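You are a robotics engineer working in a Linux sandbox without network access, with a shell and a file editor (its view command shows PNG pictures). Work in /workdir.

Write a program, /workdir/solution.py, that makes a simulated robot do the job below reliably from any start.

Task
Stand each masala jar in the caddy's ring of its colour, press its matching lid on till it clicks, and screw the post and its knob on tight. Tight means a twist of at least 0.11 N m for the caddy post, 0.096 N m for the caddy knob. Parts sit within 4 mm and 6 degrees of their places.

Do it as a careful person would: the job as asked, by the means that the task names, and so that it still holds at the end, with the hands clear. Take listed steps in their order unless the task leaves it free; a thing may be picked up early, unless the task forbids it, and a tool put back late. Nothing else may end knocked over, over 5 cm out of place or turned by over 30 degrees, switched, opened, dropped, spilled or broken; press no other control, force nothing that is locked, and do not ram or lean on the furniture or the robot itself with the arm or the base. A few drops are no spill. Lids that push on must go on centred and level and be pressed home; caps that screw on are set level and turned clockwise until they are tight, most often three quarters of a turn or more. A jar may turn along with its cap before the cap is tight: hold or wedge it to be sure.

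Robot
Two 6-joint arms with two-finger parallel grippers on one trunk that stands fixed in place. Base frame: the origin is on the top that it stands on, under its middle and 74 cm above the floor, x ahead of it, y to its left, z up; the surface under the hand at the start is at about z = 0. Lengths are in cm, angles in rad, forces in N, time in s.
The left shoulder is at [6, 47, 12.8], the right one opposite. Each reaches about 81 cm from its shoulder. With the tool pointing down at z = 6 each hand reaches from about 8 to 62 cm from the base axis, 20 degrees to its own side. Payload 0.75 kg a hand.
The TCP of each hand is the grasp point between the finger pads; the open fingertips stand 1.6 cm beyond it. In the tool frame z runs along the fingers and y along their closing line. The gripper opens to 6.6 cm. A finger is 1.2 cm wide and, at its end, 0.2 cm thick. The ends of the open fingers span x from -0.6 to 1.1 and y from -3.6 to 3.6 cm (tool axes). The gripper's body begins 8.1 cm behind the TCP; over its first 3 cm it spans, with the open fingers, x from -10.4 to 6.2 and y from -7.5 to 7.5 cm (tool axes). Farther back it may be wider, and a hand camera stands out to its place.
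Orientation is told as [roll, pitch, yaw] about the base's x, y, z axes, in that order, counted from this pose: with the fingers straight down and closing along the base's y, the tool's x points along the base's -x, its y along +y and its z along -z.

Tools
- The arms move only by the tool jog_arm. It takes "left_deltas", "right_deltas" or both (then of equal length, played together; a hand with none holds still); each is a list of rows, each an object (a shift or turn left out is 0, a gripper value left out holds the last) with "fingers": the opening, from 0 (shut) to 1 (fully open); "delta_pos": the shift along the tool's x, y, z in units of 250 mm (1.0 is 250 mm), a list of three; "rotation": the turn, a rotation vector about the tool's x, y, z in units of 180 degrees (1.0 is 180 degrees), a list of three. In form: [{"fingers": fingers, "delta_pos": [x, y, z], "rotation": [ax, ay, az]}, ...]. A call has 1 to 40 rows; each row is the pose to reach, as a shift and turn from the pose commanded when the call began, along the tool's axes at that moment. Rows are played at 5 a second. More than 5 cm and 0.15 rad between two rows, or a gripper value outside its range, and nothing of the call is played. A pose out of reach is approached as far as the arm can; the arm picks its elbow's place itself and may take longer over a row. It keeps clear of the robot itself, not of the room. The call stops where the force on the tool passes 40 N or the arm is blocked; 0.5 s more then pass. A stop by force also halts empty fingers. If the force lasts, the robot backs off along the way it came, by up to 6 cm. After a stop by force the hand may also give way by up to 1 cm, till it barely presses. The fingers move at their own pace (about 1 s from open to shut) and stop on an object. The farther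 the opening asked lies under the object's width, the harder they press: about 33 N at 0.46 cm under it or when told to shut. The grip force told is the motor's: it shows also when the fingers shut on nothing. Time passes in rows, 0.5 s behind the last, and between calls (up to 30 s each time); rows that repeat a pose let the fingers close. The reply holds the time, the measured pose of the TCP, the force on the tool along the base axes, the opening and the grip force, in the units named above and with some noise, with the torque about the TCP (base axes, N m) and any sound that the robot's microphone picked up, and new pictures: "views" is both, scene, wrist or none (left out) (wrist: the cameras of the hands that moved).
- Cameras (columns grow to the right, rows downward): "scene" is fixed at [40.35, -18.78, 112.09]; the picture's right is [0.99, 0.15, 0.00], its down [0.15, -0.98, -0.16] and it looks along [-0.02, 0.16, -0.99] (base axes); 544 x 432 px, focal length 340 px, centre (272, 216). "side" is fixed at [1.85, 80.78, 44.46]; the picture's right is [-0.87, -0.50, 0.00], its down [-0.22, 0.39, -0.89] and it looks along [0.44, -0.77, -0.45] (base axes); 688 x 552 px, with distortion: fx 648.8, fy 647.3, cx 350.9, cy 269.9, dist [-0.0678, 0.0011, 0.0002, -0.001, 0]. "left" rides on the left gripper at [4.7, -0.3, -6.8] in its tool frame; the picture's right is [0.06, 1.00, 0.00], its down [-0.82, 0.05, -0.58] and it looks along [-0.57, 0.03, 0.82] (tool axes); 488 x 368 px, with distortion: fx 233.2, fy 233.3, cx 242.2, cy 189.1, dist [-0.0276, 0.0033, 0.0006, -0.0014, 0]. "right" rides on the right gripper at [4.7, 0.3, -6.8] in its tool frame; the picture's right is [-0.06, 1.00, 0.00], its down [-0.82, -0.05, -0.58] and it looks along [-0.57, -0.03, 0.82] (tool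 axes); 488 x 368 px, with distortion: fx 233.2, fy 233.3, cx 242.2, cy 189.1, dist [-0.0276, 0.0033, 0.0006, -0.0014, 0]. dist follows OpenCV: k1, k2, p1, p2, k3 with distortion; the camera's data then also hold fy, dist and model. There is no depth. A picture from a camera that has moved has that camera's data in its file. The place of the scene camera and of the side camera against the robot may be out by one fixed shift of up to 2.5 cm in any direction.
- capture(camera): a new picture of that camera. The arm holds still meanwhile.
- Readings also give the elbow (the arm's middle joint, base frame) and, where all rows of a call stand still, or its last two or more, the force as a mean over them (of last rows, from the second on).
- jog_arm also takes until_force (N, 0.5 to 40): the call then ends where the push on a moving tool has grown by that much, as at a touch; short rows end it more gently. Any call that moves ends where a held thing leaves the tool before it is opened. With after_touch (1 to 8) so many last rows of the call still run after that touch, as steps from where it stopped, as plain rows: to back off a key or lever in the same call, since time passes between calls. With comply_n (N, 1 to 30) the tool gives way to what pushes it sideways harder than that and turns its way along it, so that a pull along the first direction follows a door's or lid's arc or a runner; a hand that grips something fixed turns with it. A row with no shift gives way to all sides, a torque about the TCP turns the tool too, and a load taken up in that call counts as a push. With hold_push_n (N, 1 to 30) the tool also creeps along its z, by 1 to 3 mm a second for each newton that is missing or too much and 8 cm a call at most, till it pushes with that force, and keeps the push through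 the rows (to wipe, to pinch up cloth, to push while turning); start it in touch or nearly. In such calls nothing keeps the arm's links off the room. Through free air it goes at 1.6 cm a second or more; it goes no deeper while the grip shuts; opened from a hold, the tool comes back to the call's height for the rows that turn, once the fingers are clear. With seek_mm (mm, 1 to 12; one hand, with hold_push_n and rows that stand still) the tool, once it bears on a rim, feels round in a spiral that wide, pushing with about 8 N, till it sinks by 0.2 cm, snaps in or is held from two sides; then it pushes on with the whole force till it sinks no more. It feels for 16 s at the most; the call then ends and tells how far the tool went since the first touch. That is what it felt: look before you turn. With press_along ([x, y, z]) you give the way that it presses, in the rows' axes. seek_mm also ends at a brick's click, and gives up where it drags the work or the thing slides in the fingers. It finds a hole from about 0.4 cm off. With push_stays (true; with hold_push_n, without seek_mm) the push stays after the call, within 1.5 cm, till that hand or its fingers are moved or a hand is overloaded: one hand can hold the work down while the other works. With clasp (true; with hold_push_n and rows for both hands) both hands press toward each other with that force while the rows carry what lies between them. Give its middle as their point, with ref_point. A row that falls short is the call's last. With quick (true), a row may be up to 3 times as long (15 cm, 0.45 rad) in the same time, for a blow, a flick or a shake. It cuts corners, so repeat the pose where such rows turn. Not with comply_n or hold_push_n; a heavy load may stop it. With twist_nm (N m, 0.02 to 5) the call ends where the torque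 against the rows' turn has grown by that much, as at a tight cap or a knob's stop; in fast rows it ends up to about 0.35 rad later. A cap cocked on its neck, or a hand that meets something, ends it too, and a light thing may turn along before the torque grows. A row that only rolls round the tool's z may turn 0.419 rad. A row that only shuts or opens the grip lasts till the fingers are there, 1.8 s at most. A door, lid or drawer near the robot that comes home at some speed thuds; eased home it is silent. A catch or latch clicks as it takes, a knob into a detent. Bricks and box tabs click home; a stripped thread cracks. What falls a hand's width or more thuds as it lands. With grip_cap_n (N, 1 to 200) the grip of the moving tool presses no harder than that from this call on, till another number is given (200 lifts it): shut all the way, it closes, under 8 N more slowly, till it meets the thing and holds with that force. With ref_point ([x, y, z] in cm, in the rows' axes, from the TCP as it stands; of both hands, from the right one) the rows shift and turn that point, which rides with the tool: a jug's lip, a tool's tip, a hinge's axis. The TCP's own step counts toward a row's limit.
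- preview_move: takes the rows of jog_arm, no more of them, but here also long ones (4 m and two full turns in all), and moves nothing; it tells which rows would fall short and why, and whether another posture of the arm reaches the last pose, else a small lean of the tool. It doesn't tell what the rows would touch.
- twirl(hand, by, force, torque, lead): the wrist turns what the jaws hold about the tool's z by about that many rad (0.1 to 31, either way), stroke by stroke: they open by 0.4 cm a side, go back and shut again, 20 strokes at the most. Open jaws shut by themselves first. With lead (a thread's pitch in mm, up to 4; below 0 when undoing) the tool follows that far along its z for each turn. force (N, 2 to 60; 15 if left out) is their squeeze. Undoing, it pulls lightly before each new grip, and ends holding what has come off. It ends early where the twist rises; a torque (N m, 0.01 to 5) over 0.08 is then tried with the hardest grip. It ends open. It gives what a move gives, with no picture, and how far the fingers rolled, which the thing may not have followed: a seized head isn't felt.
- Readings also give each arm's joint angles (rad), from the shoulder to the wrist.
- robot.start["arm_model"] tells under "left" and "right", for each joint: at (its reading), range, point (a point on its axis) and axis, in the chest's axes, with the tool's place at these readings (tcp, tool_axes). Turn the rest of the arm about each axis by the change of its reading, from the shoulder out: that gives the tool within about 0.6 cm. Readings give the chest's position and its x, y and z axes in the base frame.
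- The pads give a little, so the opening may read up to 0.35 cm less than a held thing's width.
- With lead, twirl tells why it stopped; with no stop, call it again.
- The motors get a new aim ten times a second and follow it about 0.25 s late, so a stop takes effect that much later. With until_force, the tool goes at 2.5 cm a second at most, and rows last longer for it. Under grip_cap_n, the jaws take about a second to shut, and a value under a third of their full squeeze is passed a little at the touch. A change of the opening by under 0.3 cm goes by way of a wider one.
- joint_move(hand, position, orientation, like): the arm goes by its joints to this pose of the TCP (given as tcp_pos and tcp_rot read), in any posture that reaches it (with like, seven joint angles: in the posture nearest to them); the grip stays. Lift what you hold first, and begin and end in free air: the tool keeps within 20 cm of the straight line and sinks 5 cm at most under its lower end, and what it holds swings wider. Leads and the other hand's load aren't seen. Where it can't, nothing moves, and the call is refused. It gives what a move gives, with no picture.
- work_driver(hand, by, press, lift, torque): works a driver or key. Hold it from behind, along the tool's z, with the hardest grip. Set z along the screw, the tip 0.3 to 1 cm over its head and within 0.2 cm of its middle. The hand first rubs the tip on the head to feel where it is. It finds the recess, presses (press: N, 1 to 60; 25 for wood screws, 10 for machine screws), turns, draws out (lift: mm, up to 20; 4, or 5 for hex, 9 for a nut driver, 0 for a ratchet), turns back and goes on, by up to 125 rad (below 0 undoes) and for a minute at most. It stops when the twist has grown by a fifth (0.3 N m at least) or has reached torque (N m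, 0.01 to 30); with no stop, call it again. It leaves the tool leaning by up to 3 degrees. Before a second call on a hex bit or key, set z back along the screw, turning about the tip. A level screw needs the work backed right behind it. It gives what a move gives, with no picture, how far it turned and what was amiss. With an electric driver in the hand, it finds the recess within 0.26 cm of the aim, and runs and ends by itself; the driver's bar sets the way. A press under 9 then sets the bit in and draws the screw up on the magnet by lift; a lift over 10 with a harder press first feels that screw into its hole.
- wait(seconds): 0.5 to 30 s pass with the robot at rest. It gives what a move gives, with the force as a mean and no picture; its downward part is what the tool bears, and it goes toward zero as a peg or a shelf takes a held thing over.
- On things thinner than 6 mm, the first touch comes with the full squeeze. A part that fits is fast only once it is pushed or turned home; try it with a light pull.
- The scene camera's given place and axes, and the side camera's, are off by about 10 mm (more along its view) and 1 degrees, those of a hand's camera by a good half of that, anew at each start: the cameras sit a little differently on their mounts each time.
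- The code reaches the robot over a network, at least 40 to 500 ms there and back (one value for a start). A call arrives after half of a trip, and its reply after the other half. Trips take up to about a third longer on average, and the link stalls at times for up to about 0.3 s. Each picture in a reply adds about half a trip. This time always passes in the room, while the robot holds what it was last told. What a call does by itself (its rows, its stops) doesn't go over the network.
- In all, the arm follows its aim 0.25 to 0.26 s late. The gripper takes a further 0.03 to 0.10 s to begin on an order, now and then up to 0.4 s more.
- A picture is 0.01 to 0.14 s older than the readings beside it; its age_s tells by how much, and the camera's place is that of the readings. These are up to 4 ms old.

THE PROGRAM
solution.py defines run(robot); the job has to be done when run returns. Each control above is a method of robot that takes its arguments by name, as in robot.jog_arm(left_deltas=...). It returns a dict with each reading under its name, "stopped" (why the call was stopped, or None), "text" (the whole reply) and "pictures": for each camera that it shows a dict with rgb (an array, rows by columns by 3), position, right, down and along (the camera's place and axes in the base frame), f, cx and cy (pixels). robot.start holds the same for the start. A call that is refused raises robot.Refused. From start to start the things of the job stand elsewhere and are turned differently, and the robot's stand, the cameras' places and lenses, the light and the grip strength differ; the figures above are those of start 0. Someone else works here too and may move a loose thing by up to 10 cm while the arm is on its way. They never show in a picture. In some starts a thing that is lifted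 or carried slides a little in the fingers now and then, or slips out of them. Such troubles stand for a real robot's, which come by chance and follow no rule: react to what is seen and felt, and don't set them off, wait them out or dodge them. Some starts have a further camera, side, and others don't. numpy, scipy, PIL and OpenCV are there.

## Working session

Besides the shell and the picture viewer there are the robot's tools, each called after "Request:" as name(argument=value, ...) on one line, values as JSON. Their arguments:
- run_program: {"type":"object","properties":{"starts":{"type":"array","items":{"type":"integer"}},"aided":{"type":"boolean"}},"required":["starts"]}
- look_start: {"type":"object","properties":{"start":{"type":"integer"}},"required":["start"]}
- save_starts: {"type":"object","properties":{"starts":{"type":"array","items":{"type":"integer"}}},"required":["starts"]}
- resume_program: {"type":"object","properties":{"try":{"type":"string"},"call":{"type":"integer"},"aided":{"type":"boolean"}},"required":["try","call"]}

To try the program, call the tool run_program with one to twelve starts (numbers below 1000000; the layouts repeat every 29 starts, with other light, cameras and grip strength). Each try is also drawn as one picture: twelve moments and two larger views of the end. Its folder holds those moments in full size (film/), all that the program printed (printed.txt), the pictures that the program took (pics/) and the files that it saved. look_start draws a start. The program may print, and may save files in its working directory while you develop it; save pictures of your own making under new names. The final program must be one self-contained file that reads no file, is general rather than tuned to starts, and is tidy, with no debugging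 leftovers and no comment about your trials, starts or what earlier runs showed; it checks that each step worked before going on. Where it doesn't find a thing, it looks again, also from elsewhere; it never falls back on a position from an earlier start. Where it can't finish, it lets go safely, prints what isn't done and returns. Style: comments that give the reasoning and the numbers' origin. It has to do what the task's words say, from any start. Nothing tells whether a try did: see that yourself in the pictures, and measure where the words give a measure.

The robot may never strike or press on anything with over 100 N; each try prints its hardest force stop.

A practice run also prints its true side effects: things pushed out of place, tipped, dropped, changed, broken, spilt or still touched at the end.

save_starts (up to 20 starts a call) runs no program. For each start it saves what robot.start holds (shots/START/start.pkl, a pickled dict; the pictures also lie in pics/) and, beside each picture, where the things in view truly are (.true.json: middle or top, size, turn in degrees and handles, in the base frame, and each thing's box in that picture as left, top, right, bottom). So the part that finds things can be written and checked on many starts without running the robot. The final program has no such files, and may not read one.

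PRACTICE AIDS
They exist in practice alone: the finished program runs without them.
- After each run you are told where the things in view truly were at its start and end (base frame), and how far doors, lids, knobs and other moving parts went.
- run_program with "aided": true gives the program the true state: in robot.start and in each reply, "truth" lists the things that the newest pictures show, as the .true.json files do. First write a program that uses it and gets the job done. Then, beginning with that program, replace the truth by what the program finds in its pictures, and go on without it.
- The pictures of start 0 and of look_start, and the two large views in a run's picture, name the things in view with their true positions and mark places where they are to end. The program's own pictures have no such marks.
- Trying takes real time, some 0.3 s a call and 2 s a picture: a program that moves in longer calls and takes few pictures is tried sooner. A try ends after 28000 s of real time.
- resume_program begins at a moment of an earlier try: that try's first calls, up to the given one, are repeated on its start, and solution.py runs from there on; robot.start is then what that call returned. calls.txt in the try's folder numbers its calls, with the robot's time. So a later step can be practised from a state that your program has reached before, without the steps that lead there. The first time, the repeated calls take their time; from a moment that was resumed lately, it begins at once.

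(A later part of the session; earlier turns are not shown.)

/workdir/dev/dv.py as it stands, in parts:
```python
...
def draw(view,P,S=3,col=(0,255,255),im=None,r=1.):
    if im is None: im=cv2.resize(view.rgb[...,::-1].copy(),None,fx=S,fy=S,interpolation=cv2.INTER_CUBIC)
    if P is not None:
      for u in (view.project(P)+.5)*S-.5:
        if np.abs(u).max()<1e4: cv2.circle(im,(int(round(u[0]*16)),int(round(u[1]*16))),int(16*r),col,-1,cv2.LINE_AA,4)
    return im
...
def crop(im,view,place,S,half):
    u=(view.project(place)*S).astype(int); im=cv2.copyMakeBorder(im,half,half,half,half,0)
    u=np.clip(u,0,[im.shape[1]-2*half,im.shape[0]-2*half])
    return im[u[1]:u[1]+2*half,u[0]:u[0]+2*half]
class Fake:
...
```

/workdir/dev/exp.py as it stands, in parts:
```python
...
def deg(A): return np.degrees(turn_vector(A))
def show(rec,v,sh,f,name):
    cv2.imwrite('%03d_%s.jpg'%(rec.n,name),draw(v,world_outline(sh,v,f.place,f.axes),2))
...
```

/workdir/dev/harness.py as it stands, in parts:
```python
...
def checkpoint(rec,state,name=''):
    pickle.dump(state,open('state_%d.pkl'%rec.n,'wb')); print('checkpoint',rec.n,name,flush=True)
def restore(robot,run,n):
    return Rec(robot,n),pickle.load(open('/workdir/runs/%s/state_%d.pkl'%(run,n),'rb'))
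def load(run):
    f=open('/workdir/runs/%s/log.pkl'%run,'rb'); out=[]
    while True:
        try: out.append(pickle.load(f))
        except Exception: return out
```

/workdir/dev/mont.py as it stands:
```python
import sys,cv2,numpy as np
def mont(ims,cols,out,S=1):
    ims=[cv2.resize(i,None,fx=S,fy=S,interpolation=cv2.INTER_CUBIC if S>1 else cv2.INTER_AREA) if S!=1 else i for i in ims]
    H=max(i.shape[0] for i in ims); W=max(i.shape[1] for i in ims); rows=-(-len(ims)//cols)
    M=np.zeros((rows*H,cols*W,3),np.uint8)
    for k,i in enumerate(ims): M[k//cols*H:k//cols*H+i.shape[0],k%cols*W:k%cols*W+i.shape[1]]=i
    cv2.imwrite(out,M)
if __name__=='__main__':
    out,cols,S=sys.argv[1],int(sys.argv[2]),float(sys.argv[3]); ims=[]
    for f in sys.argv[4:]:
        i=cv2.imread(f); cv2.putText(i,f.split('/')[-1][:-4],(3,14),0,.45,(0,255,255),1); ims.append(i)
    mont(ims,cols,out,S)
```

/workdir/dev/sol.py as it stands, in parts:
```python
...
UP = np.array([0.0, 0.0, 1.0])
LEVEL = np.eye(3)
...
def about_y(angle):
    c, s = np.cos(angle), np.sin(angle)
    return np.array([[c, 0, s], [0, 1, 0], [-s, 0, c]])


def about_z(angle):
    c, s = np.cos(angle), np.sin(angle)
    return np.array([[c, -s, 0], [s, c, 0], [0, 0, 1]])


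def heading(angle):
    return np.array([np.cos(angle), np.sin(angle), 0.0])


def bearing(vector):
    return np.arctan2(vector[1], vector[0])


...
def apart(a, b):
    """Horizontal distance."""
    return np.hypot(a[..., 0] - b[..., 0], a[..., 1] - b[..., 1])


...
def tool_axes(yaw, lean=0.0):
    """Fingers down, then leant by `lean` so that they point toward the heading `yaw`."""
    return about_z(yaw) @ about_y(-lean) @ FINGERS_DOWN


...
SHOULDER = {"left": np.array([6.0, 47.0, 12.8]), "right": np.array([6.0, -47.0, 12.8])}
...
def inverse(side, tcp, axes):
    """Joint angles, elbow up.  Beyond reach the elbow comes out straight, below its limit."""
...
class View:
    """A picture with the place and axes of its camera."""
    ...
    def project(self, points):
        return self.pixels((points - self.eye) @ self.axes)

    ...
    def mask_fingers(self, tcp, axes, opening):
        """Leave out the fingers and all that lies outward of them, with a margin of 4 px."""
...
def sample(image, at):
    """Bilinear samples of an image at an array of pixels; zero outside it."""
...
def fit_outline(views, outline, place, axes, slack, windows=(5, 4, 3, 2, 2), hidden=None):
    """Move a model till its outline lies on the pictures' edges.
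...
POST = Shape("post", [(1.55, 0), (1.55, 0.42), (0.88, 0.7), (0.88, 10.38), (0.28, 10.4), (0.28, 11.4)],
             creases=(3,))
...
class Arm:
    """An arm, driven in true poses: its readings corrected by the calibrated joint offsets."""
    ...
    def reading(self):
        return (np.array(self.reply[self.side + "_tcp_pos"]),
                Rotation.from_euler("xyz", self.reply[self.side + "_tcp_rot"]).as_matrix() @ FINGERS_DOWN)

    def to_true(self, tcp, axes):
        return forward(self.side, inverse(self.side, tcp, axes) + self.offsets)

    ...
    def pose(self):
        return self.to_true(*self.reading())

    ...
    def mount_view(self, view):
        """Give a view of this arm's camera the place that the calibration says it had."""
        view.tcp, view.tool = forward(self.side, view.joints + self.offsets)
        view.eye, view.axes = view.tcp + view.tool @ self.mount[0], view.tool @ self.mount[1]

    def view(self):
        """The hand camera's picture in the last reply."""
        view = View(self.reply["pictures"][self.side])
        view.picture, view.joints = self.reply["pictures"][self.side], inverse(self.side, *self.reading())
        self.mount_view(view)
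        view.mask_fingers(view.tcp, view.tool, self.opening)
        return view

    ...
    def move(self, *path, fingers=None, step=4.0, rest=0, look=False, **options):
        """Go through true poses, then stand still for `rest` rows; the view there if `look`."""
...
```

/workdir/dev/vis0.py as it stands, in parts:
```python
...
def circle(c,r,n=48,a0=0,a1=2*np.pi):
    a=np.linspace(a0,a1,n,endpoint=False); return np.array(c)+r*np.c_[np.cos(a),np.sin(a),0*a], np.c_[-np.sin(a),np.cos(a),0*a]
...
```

View /workdir/tmp/m.jpg

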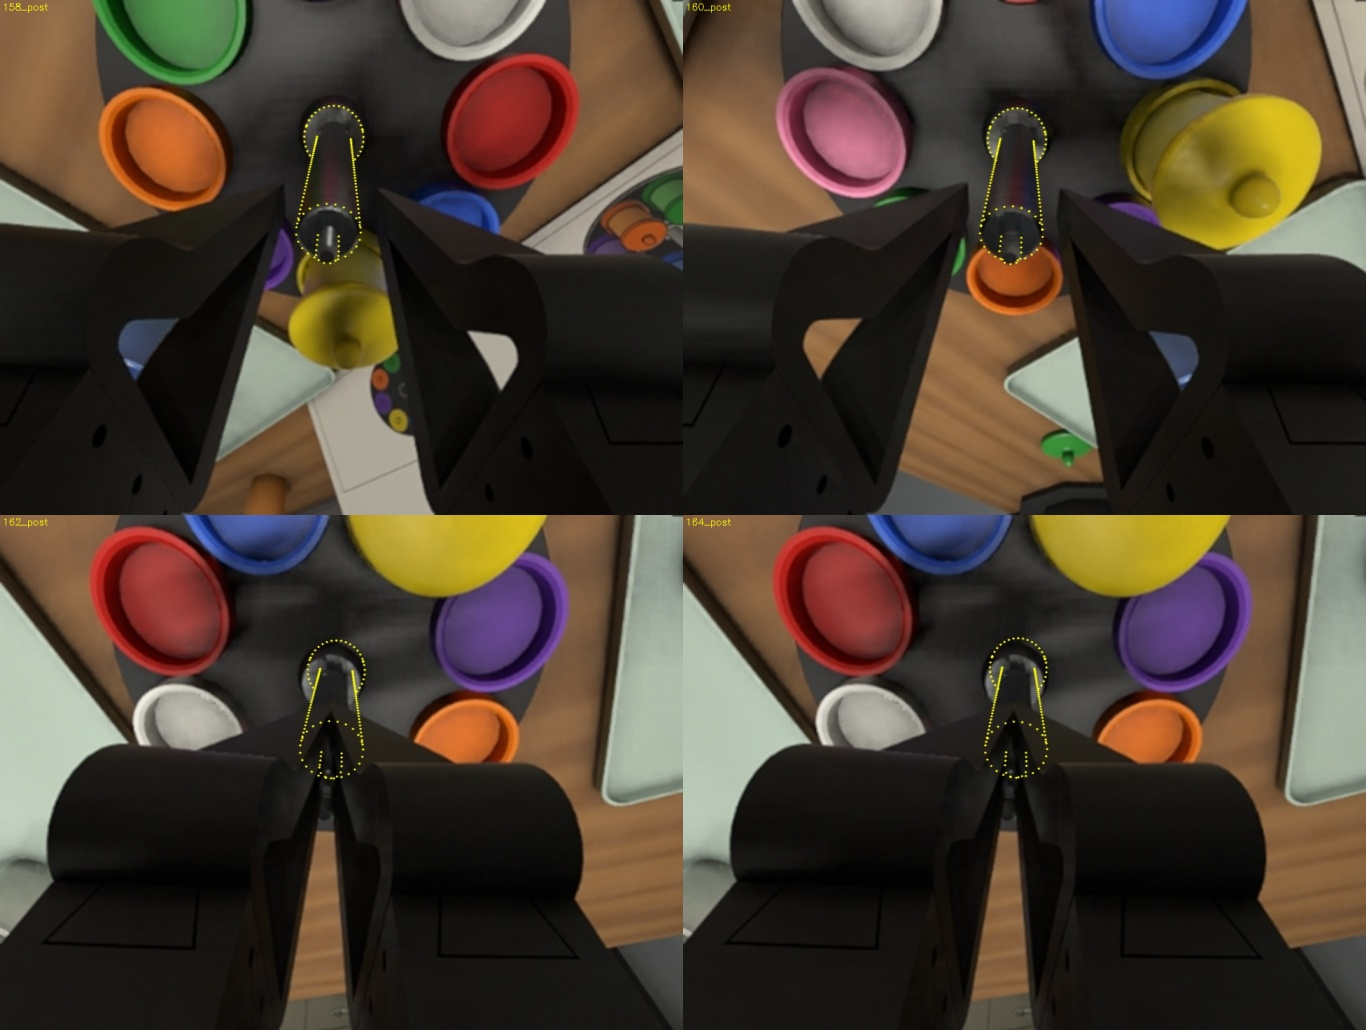

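```bash
cd /workdir; cat > solution.py <<'EOF'
import sys; sys.path.insert(0,'/workdir/dev')
from exp import *
def run(robot):
    rec,(arms,rel,c)=restore(robot,'012_start0',156); L,R=arms['left'],arms['right']; L.robot=R.robot=rec; a=L
    def tz(): return np.dot(a.reply['left_ft_torque'],a.reading()[1][:,2])
    def say(t): print(t,'tcp',a.pose[0]-c,'q6 %.3f'%a.reply['left_joint angles'][-1],'%.3f'%inverse('left',*a.reading())[5],'aim %.3f'%inverse('left',*a.aim)[5],'F',a.reply.get('left_mean force',a.reply['left_force']),'Tz %.3f'%tz(),'w',a.opening,a.reply['stopped'] or '',[l for l in a.reply['text'].split('\n') if 'heard' in l] or '')
    def roll(by,dz=0,**k):
        t,A=a.to_true(*a.aim); n=int(abs(by)/.139)+1
        return a.move(*[(t+dz*UP*i/n,A@about_z(by*i/n)) for i in range(1,n+1)],**k)
    def see(v):
        f=fit_outline([v],POST.outline,c+1.9*UP,LEVEL,[.1,.1,.3,.03,.03,0]); show(rec,v,POST,f,'post'); print('post',f.place-c,deg(f.axes),f.support)
    a.move(fingers=2.8); see(roll(-4.8,look=True)); say('back')
    a.move(fingers=0); say('shut')
    for i in range(30):
        roll(.15); say('roll')
        if abs(tz())>.5: break
    checkpoint(rec,(arms,rel,c))
    a.move(fingers=2.8); see(a.move(look=True))
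EOF
```

```text
(no output)
```

Request:
resume_program(try="012_start0", call=156, aided=true)

```text
start 0: the program ran to its end; ended at 355 s after 35 calls; force stops 0; side effects: none; picture: runs/014_start0/film.png
truly, at the start (base frame, cm): spice caddy middle [38.1, 3.8, 1.5], turned -89.0 degrees; masala jar middle [37.1, -17.5, 3.6], turned -90.0 degrees; masala jar middle [46.9, 33.1, 3.6], turned -50.0 degrees; masala jar middle [17.2, 32.2, 3.2], turned -63.0 degrees; masala jar middle [63.5, -38.9, 3.2], turned 54.0 degrees; masala jar middle [65.6, 31.8, 3.2], turned -177.0 degrees; masala jar middle [48.5, -49.0, 3.2], turned 138.0 degrees; masala jar middle [28.9, 37.7, 3.6], turned -28.0 degrees; masala jar middle [44.9, -25.5, 3.6], turned 73.0 degrees; masala jar lid middle [17.0, 21.0, 1.5], turned 1.0 degrees; masala jar lid middle [32.1, -36.3, 1.9], turned 77.0 degrees; masala jar lid middle [19.7, -45.5, 1.5], turned 85.0 degrees; masala jar lid middle [49.0, 45.1, 1.9], turned 18.0 degrees; masala jar lid middle [17.6, -27.6, 1.5], turned -98.0 degrees; masala jar lid middle [40.4, 45.7, 1.9], turned 92.0 degrees; masala jar lid middle [36.1, -25.6, 1.9], turned -10.0 degrees
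truly, at the end (base frame, cm): spice caddy middle [38.1, 3.9, 1.5], turned -89.0 degrees; masala jar middle [37.1, -17.5, 3.6], turned -90.0 degrees; masala jar middle [44.6, -2.2, 4.4], turned -82.0 degrees; masala jar middle [17.2, 32.2, 3.2], turned -63.0 degrees; masala jar middle [63.5, -38.9, 3.2], turned 54.0 degrees; masala jar middle [65.6, 31.8, 3.2], turned -177.0 degrees; masala jar middle [48.5, -49.0, 3.2], turned 138.0 degrees; masala jar middle [28.9, 37.7, 3.6], turned -28.0 degrees; masala jar middle [44.9, -25.5, 3.6], turned 73.0 degrees; masala jar lid middle [17.0, 21.0, 1.5], turned 1.0 degrees; masala jar lid middle [44.6, -2.2, 8.6], turned 105.0 degrees; masala jar lid middle [19.7, -45.5, 1.5], turned 85.0 degrees; masala jar lid middle [49.0, 45.1, 1.9], turned 18.0 degrees; masala jar lid middle [17.6, -27.6, 1.5], turned -98.0 degrees; masala jar lid middle [40.4, 45.7, 1.9], turned 92.0 degrees; masala jar lid middle [36.1, -25.6, 1.9], turned -10.0 degrees
 tcp [-0.135 -0.058 12.371] q6 1.522 -1.523 aim -1.500 F [-2.9, 4.3, 0.3] Tz -0.053 w 1.65  
roll tcp [-0.124 -0.048 12.372] q6 1.368 -1.370 aim -1.350 F [-3.3, 5.0, -0.1] Tz -0.040 w 1.65  
roll tcp [-0.124 -0.038 12.373] q6 1.216 -1.217 aim -1.200 F [0.4, 0.1, -0.5] Tz 0.009 w 1.65  
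roll tcp [-0.125 -0.018 12.362] q6 1.072 -1.073 aim -1.050 F [-1.7, 1.2, 0.7] Tz -0.050 w 1.65  
roll tcp [-0.126  0.002 12.362] q6 0.916 -0.918 aim -0.900 F [1.8, -4.7, 6.7] Tz -0.062 w 1.65  
roll tcp [-0.146  0.043 12.332] q6 0.766 -0.768 aim -0.750 F [-5.1, 5.6, -0.1] Tz -0.023 w 1.65  
roll tcp [-0.135  0.042 12.335] q6 0.616 -0.617 aim -0.600 F [-0.8, 1.3, 1.9] Tz -0.025 w 1.65  
roll tcp [-0.125  0.052 12.326] q6 0.471 -0.473 aim -0.450 F [2.1, -3.3, 6.1] Tz -0.071 w 1.65  
roll tcp [-0.116  0.072 12.325] q6 0.318 -0.318 aim -0.300 F [0.1, -0.7, 2.8] Tz -0.034 w 1.65  
roll tcp [-0.106  0.092 12.326] q6 0.171 -0.172 aim -0.150 F [1.2, -1.7, 1.8] Tz -0.043 w 1.65  
roll tcp [-0.077  0.112 12.336] q6 0.023 -0.022 aim -0.000 F [1.0, -1.4, 3.1] Tz -0.063 w 1.65  
roll tcp [-0.067  0.122 12.326] q6 -0.124 0.125 aim 0.150 F [1.4, -2.4, 1.9] Tz -0.118 w 1.65  
roll tcp [-0.048  0.133 12.325] q6 -0.267 0.267 aim 0.300 F [-0.1, -0.9, 1.5] Tz -0.187 w 1.65  
roll tcp [-0.028  0.123 12.323] q6 -0.414 0.414 aim 0.450 F [-3.1, 2.6, 0.1] Tz -0.204 w 1.65  
roll tcp [-0.018  0.093 12.332] q6 -0.552 0.552 aim 0.600 F [-3.1, 5.2, -2.2] Tz -0.241 w 1.65  
roll tcp [-0.037  0.093 12.344] q6 -0.712 0.712 aim 0.750 F [-4.5, 6.6, -0.5] Tz -0.187 w 1.67  
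roll tcp [-0.018  0.112 12.354] q6 -0.867 0.868 aim 0.900 F [-4.0, 6.0, -1.1] Tz -0.109 w 1.66  
roll tcp [-0.027  0.042 12.351] q6 -1.004 1.004 aim 1.050 F [-1.5, 1.2, -0.2] Tz -0.225 w 1.61  
roll tcp [-0.027  0.082 12.363] q6 -1.159 1.158 aim 1.200 F [-4.8, 6.8, -1.0] Tz -0.249 w 1.68  
roll tcp [-0.075  0.012 12.364] q6 -1.316 1.315 aim 1.350 F [-3.6, 4.7, 0.4] Tz -0.125 w 1.68  
roll tcp [-0.067 -0.038 12.371] q6 -1.466 1.466 aim 1.500 F [-2.3, 1.6, 0.1] Tz -0.138 w 1.62  
roll tcp [-0.065 -0.028 12.373] q6 -1.599 1.598 aim 1.650 F [2.1, -2.3, 0.5] Tz -0.292 w 1.62  
roll tcp [-0.144 -0.028 12.363] q6 -1.758 1.757 aim 1.800 F [-2.3, 1.9, 0.0] Tz -0.249 w 1.69  
roll tcp [-0.106  0.002 12.351] q6 -1.922 1.922 aim 1.950 F [1.0, -1.4, 0.7] Tz -0.069 w 1.66  
roll tcp [-0.057  0.073 12.352] q6 -2.054 2.056 aim 2.100 F [-3.4, 2.3, 0.3] Tz -0.236 w 1.66  
checkpoint 189 
post [-0.041  0.086  1.949] [ 0.105  0.167 -0.   ] 0.7925925925925926
```

```bash
cd /workdir; cat runs/014_start0/printed.txt | cut -c1-170; python3 - <<'EOF'
import sys; sys.path.insert(0,'/workdir/dev')
from harness import *
L=load('014_start0'); print(L[10]['text'])
EOF
```

```text
post [0.051 0.072 2.035] [ 0.62 -0.35 -0.  ] 0.8088235294117647
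back tcp [ 0.053 -0.078 12.418] q6 2.410 -2.411 aim -2.400 F [0.74, -1.19, 0.13] Tz 0.032 w 2.85  
shut tcp [-0.015 -0.128 12.368] q6 2.410 -2.412 aim -2.400 F [3.27, -4.24, 4.01] Tz -0.011 w 1.65  
roll tcp [-0.035 -0.118 12.368] q6 2.264 -2.265 aim -2.250 F [2.5, -2.6, 0.7] Tz -0.018 w 1.65  
roll tcp [-0.056 -0.108 12.367] q6 2.119 -2.120 aim -2.100 F [-1.1, 0.5, 0.0] Tz -0.074 w 1.65  
roll tcp [-0.085 -0.078 12.378] q6 1.967 -1.968 aim -1.950 F [-4.0, 5.5, -1.2] Tz -0.028 w 1.65  
roll tcp [-0.105 -0.078 12.379] q6 1.817 -1.819 aim -1.800 F [-3.1, 4.3, 0.4] Tz -0.025 w 1.65  
roll tcp [-0.115 -0.058 12.379] q6 1.667 -1.668 aim -1.650 F [-4.0, 4.9, -0.5] Tz -0.079 w 1.65  
roll tcp [-0.135 -0.058 12.371] q6 1.522 -1.523 aim -1.500 F [-2.9, 4.3, 0.3] Tz -0.053 w 1.65  
roll tcp [-0.124 -0.048 12.372] q6 1.368 -1.370 aim -1.350 F [-3.3, 5.0, -0.1] Tz -0.040 w 1.65  
roll tcp [-0.124 -0.038 12.373] q6 1.216 -1.217 aim -1.200 F [0.4, 0.1, -0.5] Tz 0.009 w 1.65  
roll tcp [-0.125 -0.018 12.362] q6 1.072 -1.073 aim -1.050 F [-1.7, 1.2, 0.7] Tz -0.050 w 1.65  
roll tcp [-0.126  0.002 12.362] q6 0.916 -0.918 aim -0.900 F [1.8, -4.7, 6.7] Tz -0.062 w 1.65  
roll tcp [-0.146  0.043 12.332] q6 0.766 -0.768 aim -0.750 F [-5.1, 5.6, -0.1] Tz -0.023 w 1.65  
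roll tcp [-0.135  0.042 12.335] q6 0.616 -0.617 aim -0.600 F [-0.8, 1.3, 1.9] Tz -0.025 w 1.65  
roll tcp [-0.125  0.052 12.326] q6 0.471 -0.473 aim -0.450 F [2.1, -3.3, 6.1] Tz -0.071 w 1.65  
roll tcp [-0.116  0.072 12.325] q6 0.318 -0.318 aim -0.300 F [0.1, -0.7, 2.8] Tz -0.034 w 1.65  
roll tcp [-0.106  0.092 12.326] q6 0.171 -0.172 aim -0.150 F [1.2, -1.7, 1.8] Tz -0.043 w 1.65  
roll tcp [-0.077  0.112 12.336] q6 0.023 -0.022 aim -0.000 F [1.0, -1.4, 3.1] Tz -0.063 w 1.65  
roll tcp [-0.067  0.122 12.326] q6 -0.124 0.125 aim 0.150 F [1.4, -2.4, 1.9] Tz -0.118 w 1.65  
roll tcp [-0.048  0.133 12.325] q6 -0.267 0.267 aim 0.300 F [-0.1, -0.9, 1.5] Tz -0.187 w 1.65  
roll tcp [-0.028  0.123 12.323] q6 -0.414 0.414 aim 0.450 F [-3.1, 2.6, 0.1] Tz -0.204 w 1.65  
roll tcp [-0.018  0.093 12.332] q6 -0.552 0.552 aim 0.600 F [-3.1, 5.2, -2.2] Tz -0.241 w 1.65  
roll tcp [-0.037  0.093 12.344] q6 -0.712 0.712 aim 0.750 F [-4.5, 6.6, -0.5] Tz -0.187 w 1.67  
roll tcp [-0.018  0.112 12.354] q6 -0.867 0.868 aim 0.900 F [-4.0, 6.0, -1.1] Tz -0.109 w 1.66  
roll tcp [-0.027  0.042 12.351] q6 -1.004 1.004 aim 1.050 F [-1.5, 1.2, -0.2] Tz -0.225 w 1.61  
roll tcp [-0.027  0.082 12.363] q6 -1.159 1.158 aim 1.200 F [-4.8, 6.8, -1.0] Tz -0.249 w 1.68  
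roll tcp [-0.075  0.012 12.364] q6 -1.316 1.315 aim 1.350 F [-3.6, 4.7, 0.4] Tz -0.125 w 1.68  
roll tcp [-0.067 -0.038 12.371] q6 -1.466 1.466 aim 1.500 F [-2.3, 1.6, 0.1] Tz -0.138 w 1.62  
roll tcp [-0.065 -0.028 12.373] q6 -1.599 1.598 aim 1.650 F [2.1, -2.3, 0.5] Tz -0.292 w 1.62  
roll tcp [-0.144 -0.028 12.363] q6 -1.758 1.757 aim 1.800 F [-2.3, 1.9, 0.0] Tz -0.249 w 1.69  
roll tcp [-0.106  0.002 12.351] q6 -1.922 1.922 aim 1.950 F [1.0, -1.4, 0.7] Tz -0.069 w 1.66  
roll tcp [-0.057  0.073 12.352] q6 -2.054 2.056 aim 2.100 F [-3.4, 2.3, 0.3] Tz -0.236 w 1.66  
checkpoint 189 
post [-0.041  0.086  1.949] [ 0.105  0.167 -0.   ] 0.7925925925925926
t: 324.2
left_tcp_pos: [37.59, 3.29, 12.33]
left_tcp_rot: [-0.038, 0.028, 0.438]
left_force: [-3.3, 5.0, -0.1]
left_ft_torque: [-0.24, -0.16, 0.05]
left_width: 1.65
left_grip_force: 33.2
left_joint angles: [0.932, 0.67, 0.0, 0.913, 0.037, 1.527, 1.368]
left_elbow: [20.08, 28.16, 32.56]
right_tcp_pos: [32.9, -45.45, 22.18]
right_tcp_rot: [0.034, 0.059, -0.101]
right_force: [0.2, -0.3, 0.1]
right_ft_torque: [0.0, -0.01, 0.0]
right_width: 6.58
right_grip_force: 0.2
right_joint angles: [0.028, -0.26, 0.0, 1.871, 0.042, 1.585, 0.127]
right_elbow: [4.2, -47.03, 43.63]
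left joints allow a turn about the tool's z of: [4.363, -1.571]
chest position: [-0.0, 0.01, 12.8]
chest axes: [[1.0, 0.0, -0.0001], [0.0, 1.0, 0.0], [0.0001, 0.0, 1.0]]
```

```bash
cd /workdir; cat > dev/lay.py <<'EOF'
import sys,json,glob; sys.path.insert(0,'/workdir/dev')
from dv import *
def things(n):
    T={}
    for f in glob.glob('/workdir/shots/%d/pics/*.true.json'%n):
        j=json.load(open(f)); j=j if isinstance(j,list) else j.get('things',j)
        for t in j: T[(t['name'],tuple(t['centre']))]=t
    return list(T.values())
if __name__=='__main__':
    im=np.full((800,1500,3),255,np.uint8); px=lambda p:(int(750-p[1]*10),int(750-p[0]*10))
    for n in range(29):
        T=things(n); c=[np.array(t['centre']) for t in T if 'caddy' in t['name']]
        P=np.array([t['centre'] for t in T if 'jar' in t['name']])
        d=[apart(c[0],SHOULDER[s]) for s in SHOULDER] if c else [0,0]
        r=apart(P,SHOULDER['right']); k=r.argmin()
        print(n,len(T),c[0][:2] if c else None,'dist %.1f %.1f'%tuple(d),'nearest right r %.1f bearing %.0f'%(r[k],np.degrees(bearing(P[k]-SHOULDER['right']))),'ymin %.1f ymax %.1f'%(P[:,1].min(),P[:,1].max()),'mid',[tuple(p[:2]) for p in P.tolist() if abs(p[1])<15 and p[0]<28])
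        for t in T:
            col=(0,0,0) if 'caddy' in t['name'] else (255,0,0) if 'lid' in t['name'] else (0,0,255)
            cv2.circle(im,px(t['centre']),8 if t['foot_top_z'][0]<.2 else 4,col,-1 if t['foot_top_z'][0]>.2 else 1)
    for s in SHOULDER.values(): cv2.circle(im,px(s),20,(0,128,0),2); cv2.circle(im,px(s),550,(0,128,0),1)
    cv2.imwrite('/workdir/tmp/lay.png',cv2.resize(im,None,fx=.6,fy=.6,interpolation=cv2.INTER_AREA))
EOF
python3 dev/lay.py; python3 dev/mont.py tmp/m.jpg 4 0.7 shots/{1,2,3,5,8,11,14,17,20,23,26,28}/pics/000_scene.png
```

```text
0 16 [38.1  3.8] dist 53.8 60.1 nearest right r 13.8 bearing 6 ymin -49.0 ymax 45.7 mid []
1 16 [33.2 -2.3] dist 56.3 52.3 nearest right r 14.3 bearing 82 ymin -37.1 ymax 49.3 mid []
2 16 [39.6 -6.5] dist 63.2 52.6 nearest right r 24.3 bearing -34 ymin -60.6 ymax 47.6 mid [(27.3, 14.5)]
3 16 [39.6  3.5] dist 55.0 60.7 nearest right r 27.3 bearing 71 ymin -46.4 ymax 56.6 mid [(17.7, 8.1)]
4 16 [38.1  3.9] dist 53.7 60.2 nearest right r 17.1 bearing 65 ymin -49.0 ymax 56.2 mid []
5 16 [39.6 -1.5] dist 59.0 56.6 nearest right r 22.0 bearing 14 ymin -55.5 ymax 49.0 mid [(18.0, -4.5)]
6 16 [38.3  3.8] dist 53.9 60.2 nearest right r 20.7 bearing 72 ymin -49.7 ymax 52.2 mid [(16.8, 13.1)]
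7 16 [39.6 -6.5] dist 63.2 52.6 nearest right r 16.5 bearing -27 ymin -59.7 ymax 45.0 mid []
8 16 [37.1  3.5] dist 53.5 59.3 nearest right r 17.8 bearing 86 ymin -41.4 ymax 54.1 mid []
9 16 [39.6  3.5] dist 55.0 60.7 nearest right r 18.7 bearing 48 ymin -49.5 ymax 53.9 mid []
10 16 [37.4  3.8] dist 53.4 59.7 nearest right r 28.0 bearing 23 ymin -48.0 ymax 54.6 mid [(16.5, -6.5)]
11 16 [39.6  3.5] dist 55.0 60.7 nearest right r 13.5 bearing 69 ymin -49.2 ymax 46.2 mid [(19.4, -3.6)]
12 16 [ 32.2 -11.5] dist 64.1 44.1 nearest right r 17.0 bearing 17 ymin -63.3 ymax 37.3 mid [(23.2, 10.8)]
13 16 [34.6 -1.5] dist 56.3 53.7 nearest right r 13.2 bearing 67 ymin -53.4 ymax 43.1 mid [(13.2, -3.2)]
14 16 [39.6  3.5] dist 55.0 60.7 nearest right r 19.6 bearing -4 ymin -48.2 ymax 43.1 mid []
15 16 [39.4 -1.1] dist 58.6 56.8 nearest right r 23.3 bearing 15 ymin -52.1 ymax 47.8 mid [(9.7, 1.6)]
16 16 [35.   4.1] dist 51.8 58.8 nearest right r 17.8 bearing 83 ymin -46.4 ymax 52.7 mid []
17 16 [39.6 -6.5] dist 63.2 52.6 nearest right r 20.8 bearing -3 ymin -59.3 ymax 43.8 mid []
18 16 [39.6 -6.5] dist 63.2 52.6 nearest right r 15.7 bearing 40 ymin -57.8 ymax 44.8 mid []
19 16 [ 39.6 -11.5] dist 67.5 48.9 nearest right r 21.3 bearing -11 ymin -65.2 ymax 41.7 mid []
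20 16 [39.6 -6.5] dist 63.2 52.6 nearest right r 13.9 bearing 64 ymin -58.2 ymax 45.0 mid []
21 16 [39.6 -1.5] dist 59.0 56.6 nearest right r 18.3 bearing 70 ymin -50.8 ymax 45.5 mid []
22 16 [37.9 -6.1] dist 61.9 51.9 nearest right r 16.6 bearing 61 ymin -55.9 ymax 46.4 mid [(15.5, 9.9)]
23 16 [38.1  3.4] dist 54.1 59.8 nearest right r 19.9 bearing 54 ymin -49.4 ymax 45.6 mid [(13.3, -8.6)]
24 16 [38.2 -6.7] dist 62.6 51.6 nearest right r 15.4 bearing 41 ymin -58.4 ymax 43.0 mid [(19.0, -13.0)]
25 16 [38.8  3. ] dist 54.9 59.8 nearest right r 14.9 bearing 83 ymin -45.5 ymax 52.7 mid [(16.4, -6.4)]
26 16 [39.6 -6.5] dist 63.2 52.6 nearest right r 19.2 bearing 3 ymin -58.9 ymax 36.0 mid [(13.2, -9.8)]
27 16 [39.6  3.5] dist 55.0 60.7 nearest right r 18.6 bearing 69 ymin -38.6 ymax 54.9 mid []
28 16 [37.4  4. ] dist 53.2 59.9 nearest right r 20.3 bearing 80 ymin -50.9 ymax 43.5 mid [(14.4, -8.6)]
```

View /workdir/tmp/lay.png

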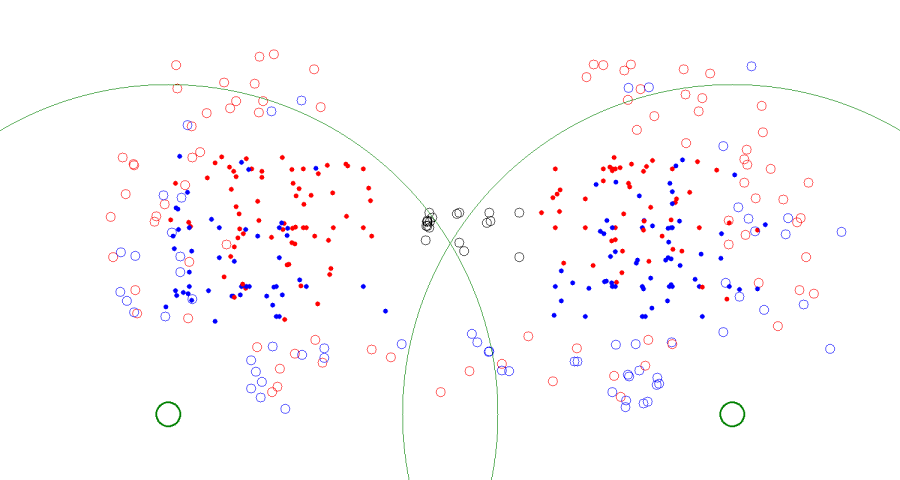

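View /workdir/tmp/m.jpg

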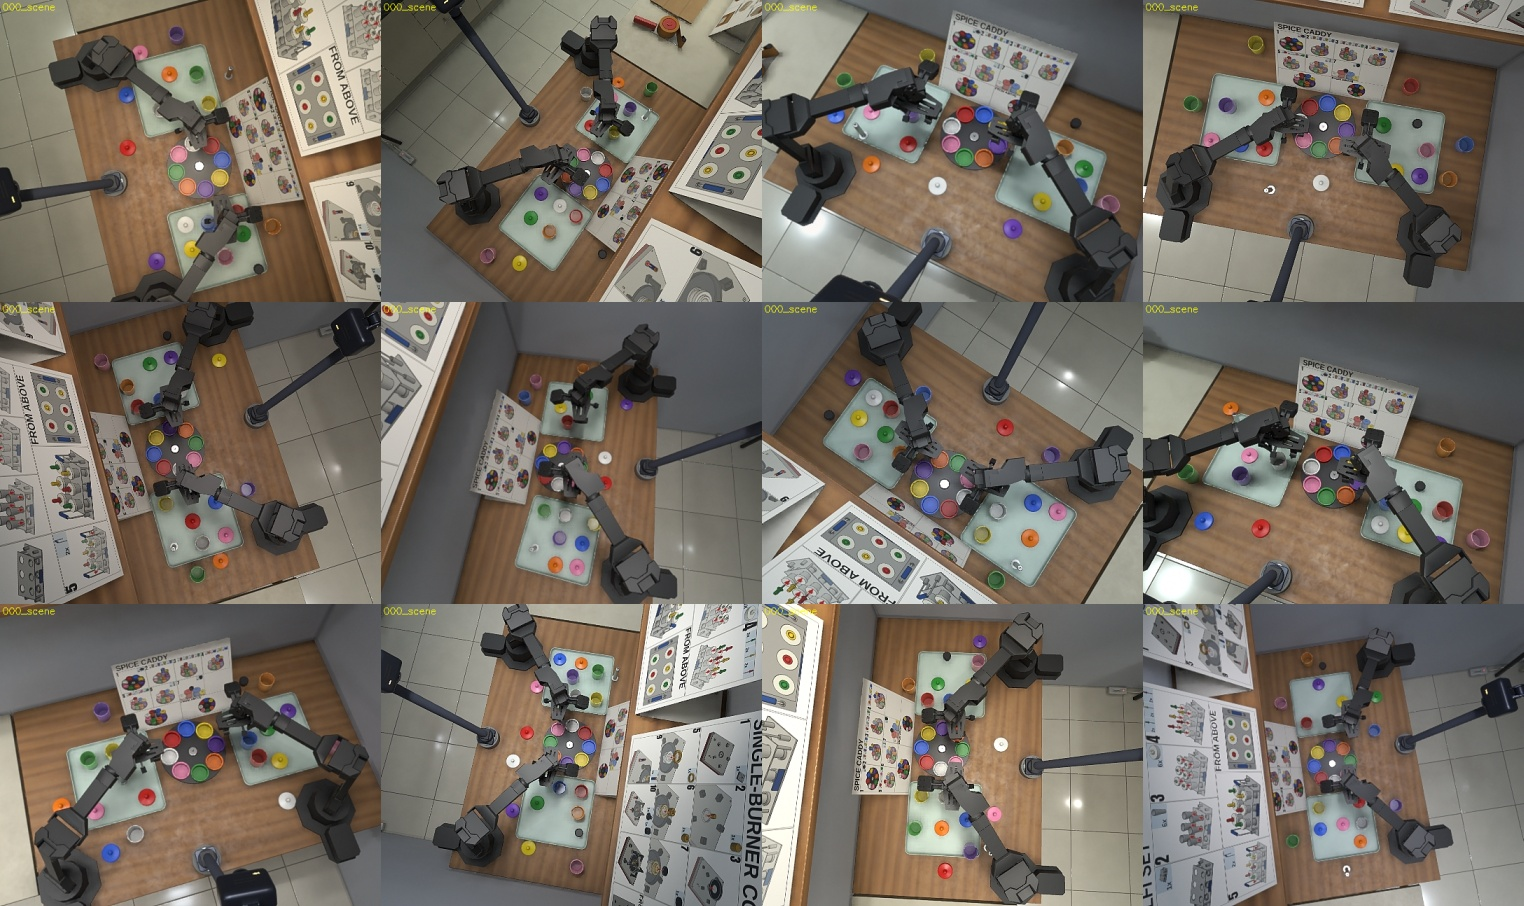

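```bash
cd /workdir; cat > dev/cover.py <<'EOF'
import sys; sys.path.insert(0,'/workdir/dev')
from dv import *
st=pickle.load(open('/workdir/shots/0/start.pkl','rb'))
G=np.mgrid[5:68:1.,-68:68:1.,0:1].reshape(3,-1).T
def seen(side,pose):
    a=Arm(Fake(st),side); v=a.view(); v.clear[:]=0; v.clear[4:-4,4:-4]=1; v.joints=inverse(side,*pose); a.mount_view(v); v.mask_fingers(v.tcp,v.tool,6.6)
    ok=np.ones(len(G),bool)
    for z in (0,6.5):
        for k in range(6): ok&=sample(v.clear,v.project(G+3*heading(k)+z*UP))>.5
    ray=v.eye-G; ok&=np.linalg.norm(ray,axis=1)<52
    return ok,v
def poses(side):
    m=-1 if side=='left' else 1
    for b,r,z,tw,lean in eval(sys.argv[1]):
        b*=m; yield SHOULDER[side]*[1,1,0]+r*heading(b)+z*UP,tool_axes(b+tw*m,lean)
tot=0; eyes=[]
for side in SHOULDER:
    for p in poses(side):
        ok,v=seen(side,p); tot=tot+ok; eyes.append(v.eye)
        q=inverse(side,*p); corner=SHOULDER[side]+30*about_z(q[0])@about_y(q[1])[:,2]
        if side=='right': print(p[0],q,'corner',corner)
im=cv2.applyColorMap(np.uint8(np.minimum(tot,4)*60).reshape(63,136)[::-1,::-1],cv2.COLORMAP_JET); im=cv2.resize(im,None,fx=7,fy=7,interpolation=0)
from lay import things
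n=[]
for s in range(29):
    for t in things(s):
        c=t['centre']; cv2.circle(im,(int((68-c[1])*7),int((68-c[0])*7)),2,(255,255,255),-1); n.append(tot[apart(G,np.array(c)).argmin()])
for e in eyes: cv2.circle(im,(int((68-e[1])*7),int((68-e[0])*7)),6,(0,0,0),2)
print(np.bincount(n)); cv2.imwrite('/workdir/tmp/c.png',im)
EOF
python3 dev/cover.py "[(0.9,42,27,0,0),(0.75,38,27,0,-.5),(0.1,29,27,0,-.5),(0,33,27,0,0),(0,48,27,0,0),(0.25,50,27,-.2,.35)]"
```

```text
[ 32.108 -14.1    27.   ] [0.9   0.231 1.127 0.    1.783 0.   ] corner [ 10.278 -41.61   42.   ]
[ 33.804 -21.098  27.   ] [ 0.75   0.453  0.87   0.     2.319 -0.   ] corner [ 15.612 -38.045  39.771]
[ 34.855 -44.105  27.   ] [ 0.1    0.092  1.4    0.     2.151 -0.   ] corner [  8.729 -46.726  42.674]
[ 39. -47.  27.] [ 0.    -0.09   1.535  0.     1.696  0.   ] corner [  3.309 -47.     42.679]
[ 54. -47.  27.] [0.    0.523 0.666 0.    1.952 0.   ] corner [ 20.994 -47.     38.784]
[ 54.446 -34.63   27.   ] [ 0.281  0.274  1.106 -0.08   1.421  0.23 ] corner [ 13.804 -44.744  41.679]
[ 52 197 133  79   3]
```

View /workdir/tmp/c.png

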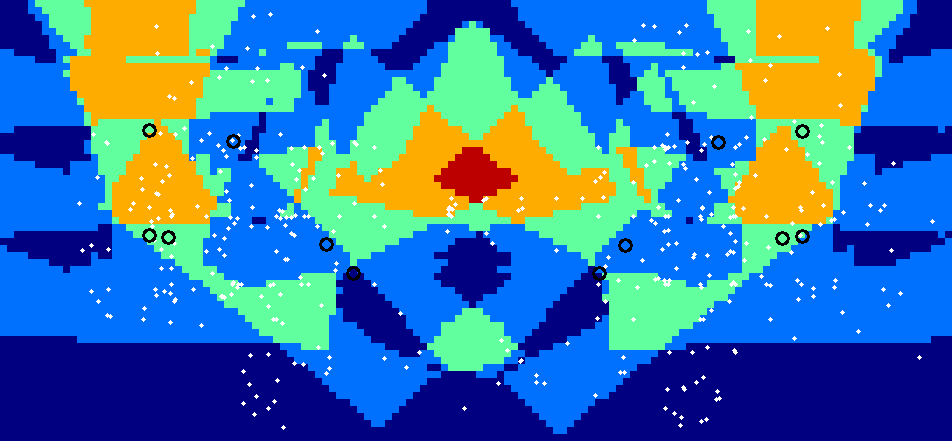

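```bash
cd /workdir; cat > dev/cover2.py <<'EOF'
import sys; sys.path.insert(0,'/workdir/dev')
from dv import *
import itertools
st=pickle.load(open('/workdir/shots/0/start.pkl','rb'))
G=np.mgrid[5:68:2.,-68:4:2.,0:1].reshape(3,-1).T
S=SHOULDER['right']
roi=(apart(G,S)>12)&(apart(G,S)<65)&(np.hypot(G[:,0],G[:,1])>8)&~((G[:,0]>48)&(G[:,1]>-22))&(apart(G,np.array([38,-2,0]))>11)
G=G[roi]
a=Arm(Fake(st),'right'); v=a.view()
def seen(pose):
    v.joints=inverse('right',*pose); a.mount_view(v)
    ok=np.ones(len(G),bool)
    for z in (0,6.5):
        for k in range(6): ok&=sample(v.clear,v.project(G+3*heading(k)+z*UP))>.5
    ray=v.eye-G; return ok&(np.linalg.norm(ray,axis=1)<50)
C=[];K=[]
for b,r,z,tw,lean in itertools.product([-.2,0,.2,.4,.6,.8,1.,1.2],[28,33,38,43,48],[26,30],[-2,-1.6,-1.2,-.8,-.4,0,.4,.8,1.2,1.6,2],[-.4,-.2,0,.2]):
    p=(S*[1,1,0]+r*heading(b)+z*UP,tool_axes(b+tw,lean)); q=inverse('right',*p)
    corner=S+30*about_z(q[0])@about_y(q[1])[:,2]
    body=p[0]+np.array([[-10.4,7.5,-8],[-10.4,-7.5,-8],[6,7.5,-8],[6,-7.5,-8]])@p[1].T
    if q[2]<.55 or q[4]>2.1 or corner[1]<-51 or body[:,1].min()<-57 or np.hypot(body[:,0],body[:,1]).min()<10 or np.hypot(*p[0][:2])<15: continue
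    C.append(seen(p)); K.append((b,r,z,tw,lean))
C=np.array(C); print(C.shape)
val=np.array([0,1,1.35,1.45,1.5,1.5,1.5,1.5,1.5,1.5])
rng=np.random.default_rng(0)
for N in (5,6,7):
    best=None
    for rep in range(6):
        sel=list(rng.integers(len(C),size=N))
        for it in range(4*N):
            i=it%N; rest=C[sel[:i]+sel[i+1:]].sum(0); sel[i]=(val[rest[None]+C].sum(1)).argmax()
        sc=val[C[sel].sum(0)].mean()
        if best is None or sc>best[0]: best=(sc,sel)
    print(N,best[0],np.bincount(C[best[1]].sum(0)),sorted([K[i] for i in best[1]],key=lambda k:k[0]+k[3]))
EOF
time python3 dev/cover2.py
```

```text
(2088, 881)
5 1.1848467650397274 [ 50 268 410 143  10] [(0.2, 28, 30, -2, -0.4), (0.2, 33, 30, -0.8, -0.4), (1.2, 38, 30, -1.2, -0.4), (0, 38, 30, 1.2, -0.4), (0.8, 28, 30, 1.2, -0.4)]
6 1.2725312145289442 [ 19 223 332 212  85   8   2] [(0.2, 33, 30, -2, -0.4), (0.2, 33, 30, -0.8, -0.4), (1.2, 38, 30, -1.2, -0.4), (0, 38, 30, 1.2, -0.4), (-0.2, 28, 30, 2, -0.4), (0.8, 28, 30, 1.2, -0.4)]
7 1.3306469920544832 [ 18 122 326 246 104  57   8] [(0.2, 28, 30, -2, -0.4), (0.2, 43, 30, -1.6, -0.4), (1.2, 38, 30, -1.2, -0.4), (0, 38, 30, 1.2, -0.4), (-0.2, 28, 30, 2, -0.4), (0.2, 33, 30, 1.6, -0.4), (0.8, 33, 30, 1.6, -0.4)]
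real	0m5.153s
user	0m4.570s
sys	0m0.751s
```

```bash
cd /workdir; ls shots/*/pics/000_side.png | wc -l; python3 - <<'EOF'
import sys; sys.path.insert(0,'/workdir/dev')
from dv import *
ims=[]
for n in range(29):
    st=pickle.load(open('/workdir/shots/%d/start.pkl'%n,'rb'))
    if 'side' not in st['pictures']: continue
    v=View(st['pictures']['side'])
    for s in SHOULDER:
        a=Arm(Fake(st),s); t,A=a.reading()
        u=v.project(t-6*A[:,2]); d=np.linalg.norm(t-v.eye)
        if 90<u[0]<600 and 90<u[1]<460 and d<85:
            box=np.array([[x,y,-8.1] for x in(-10.4,6.2) for y in(-7.5,7.5)]+[[4.7,0,-6.8],[0,0,0]])
            im=draw(v,t+box@A.T,2,r=3); im=np.uint8(255*(im/255.)**.6); ims.append(crop(im,v,t-7*A[:,2],2,240))
print(len(ims)); mont(ims[:8],4,'/workdir/tmp/m.jpg',.8)
EOF
```

```text
29
7
```

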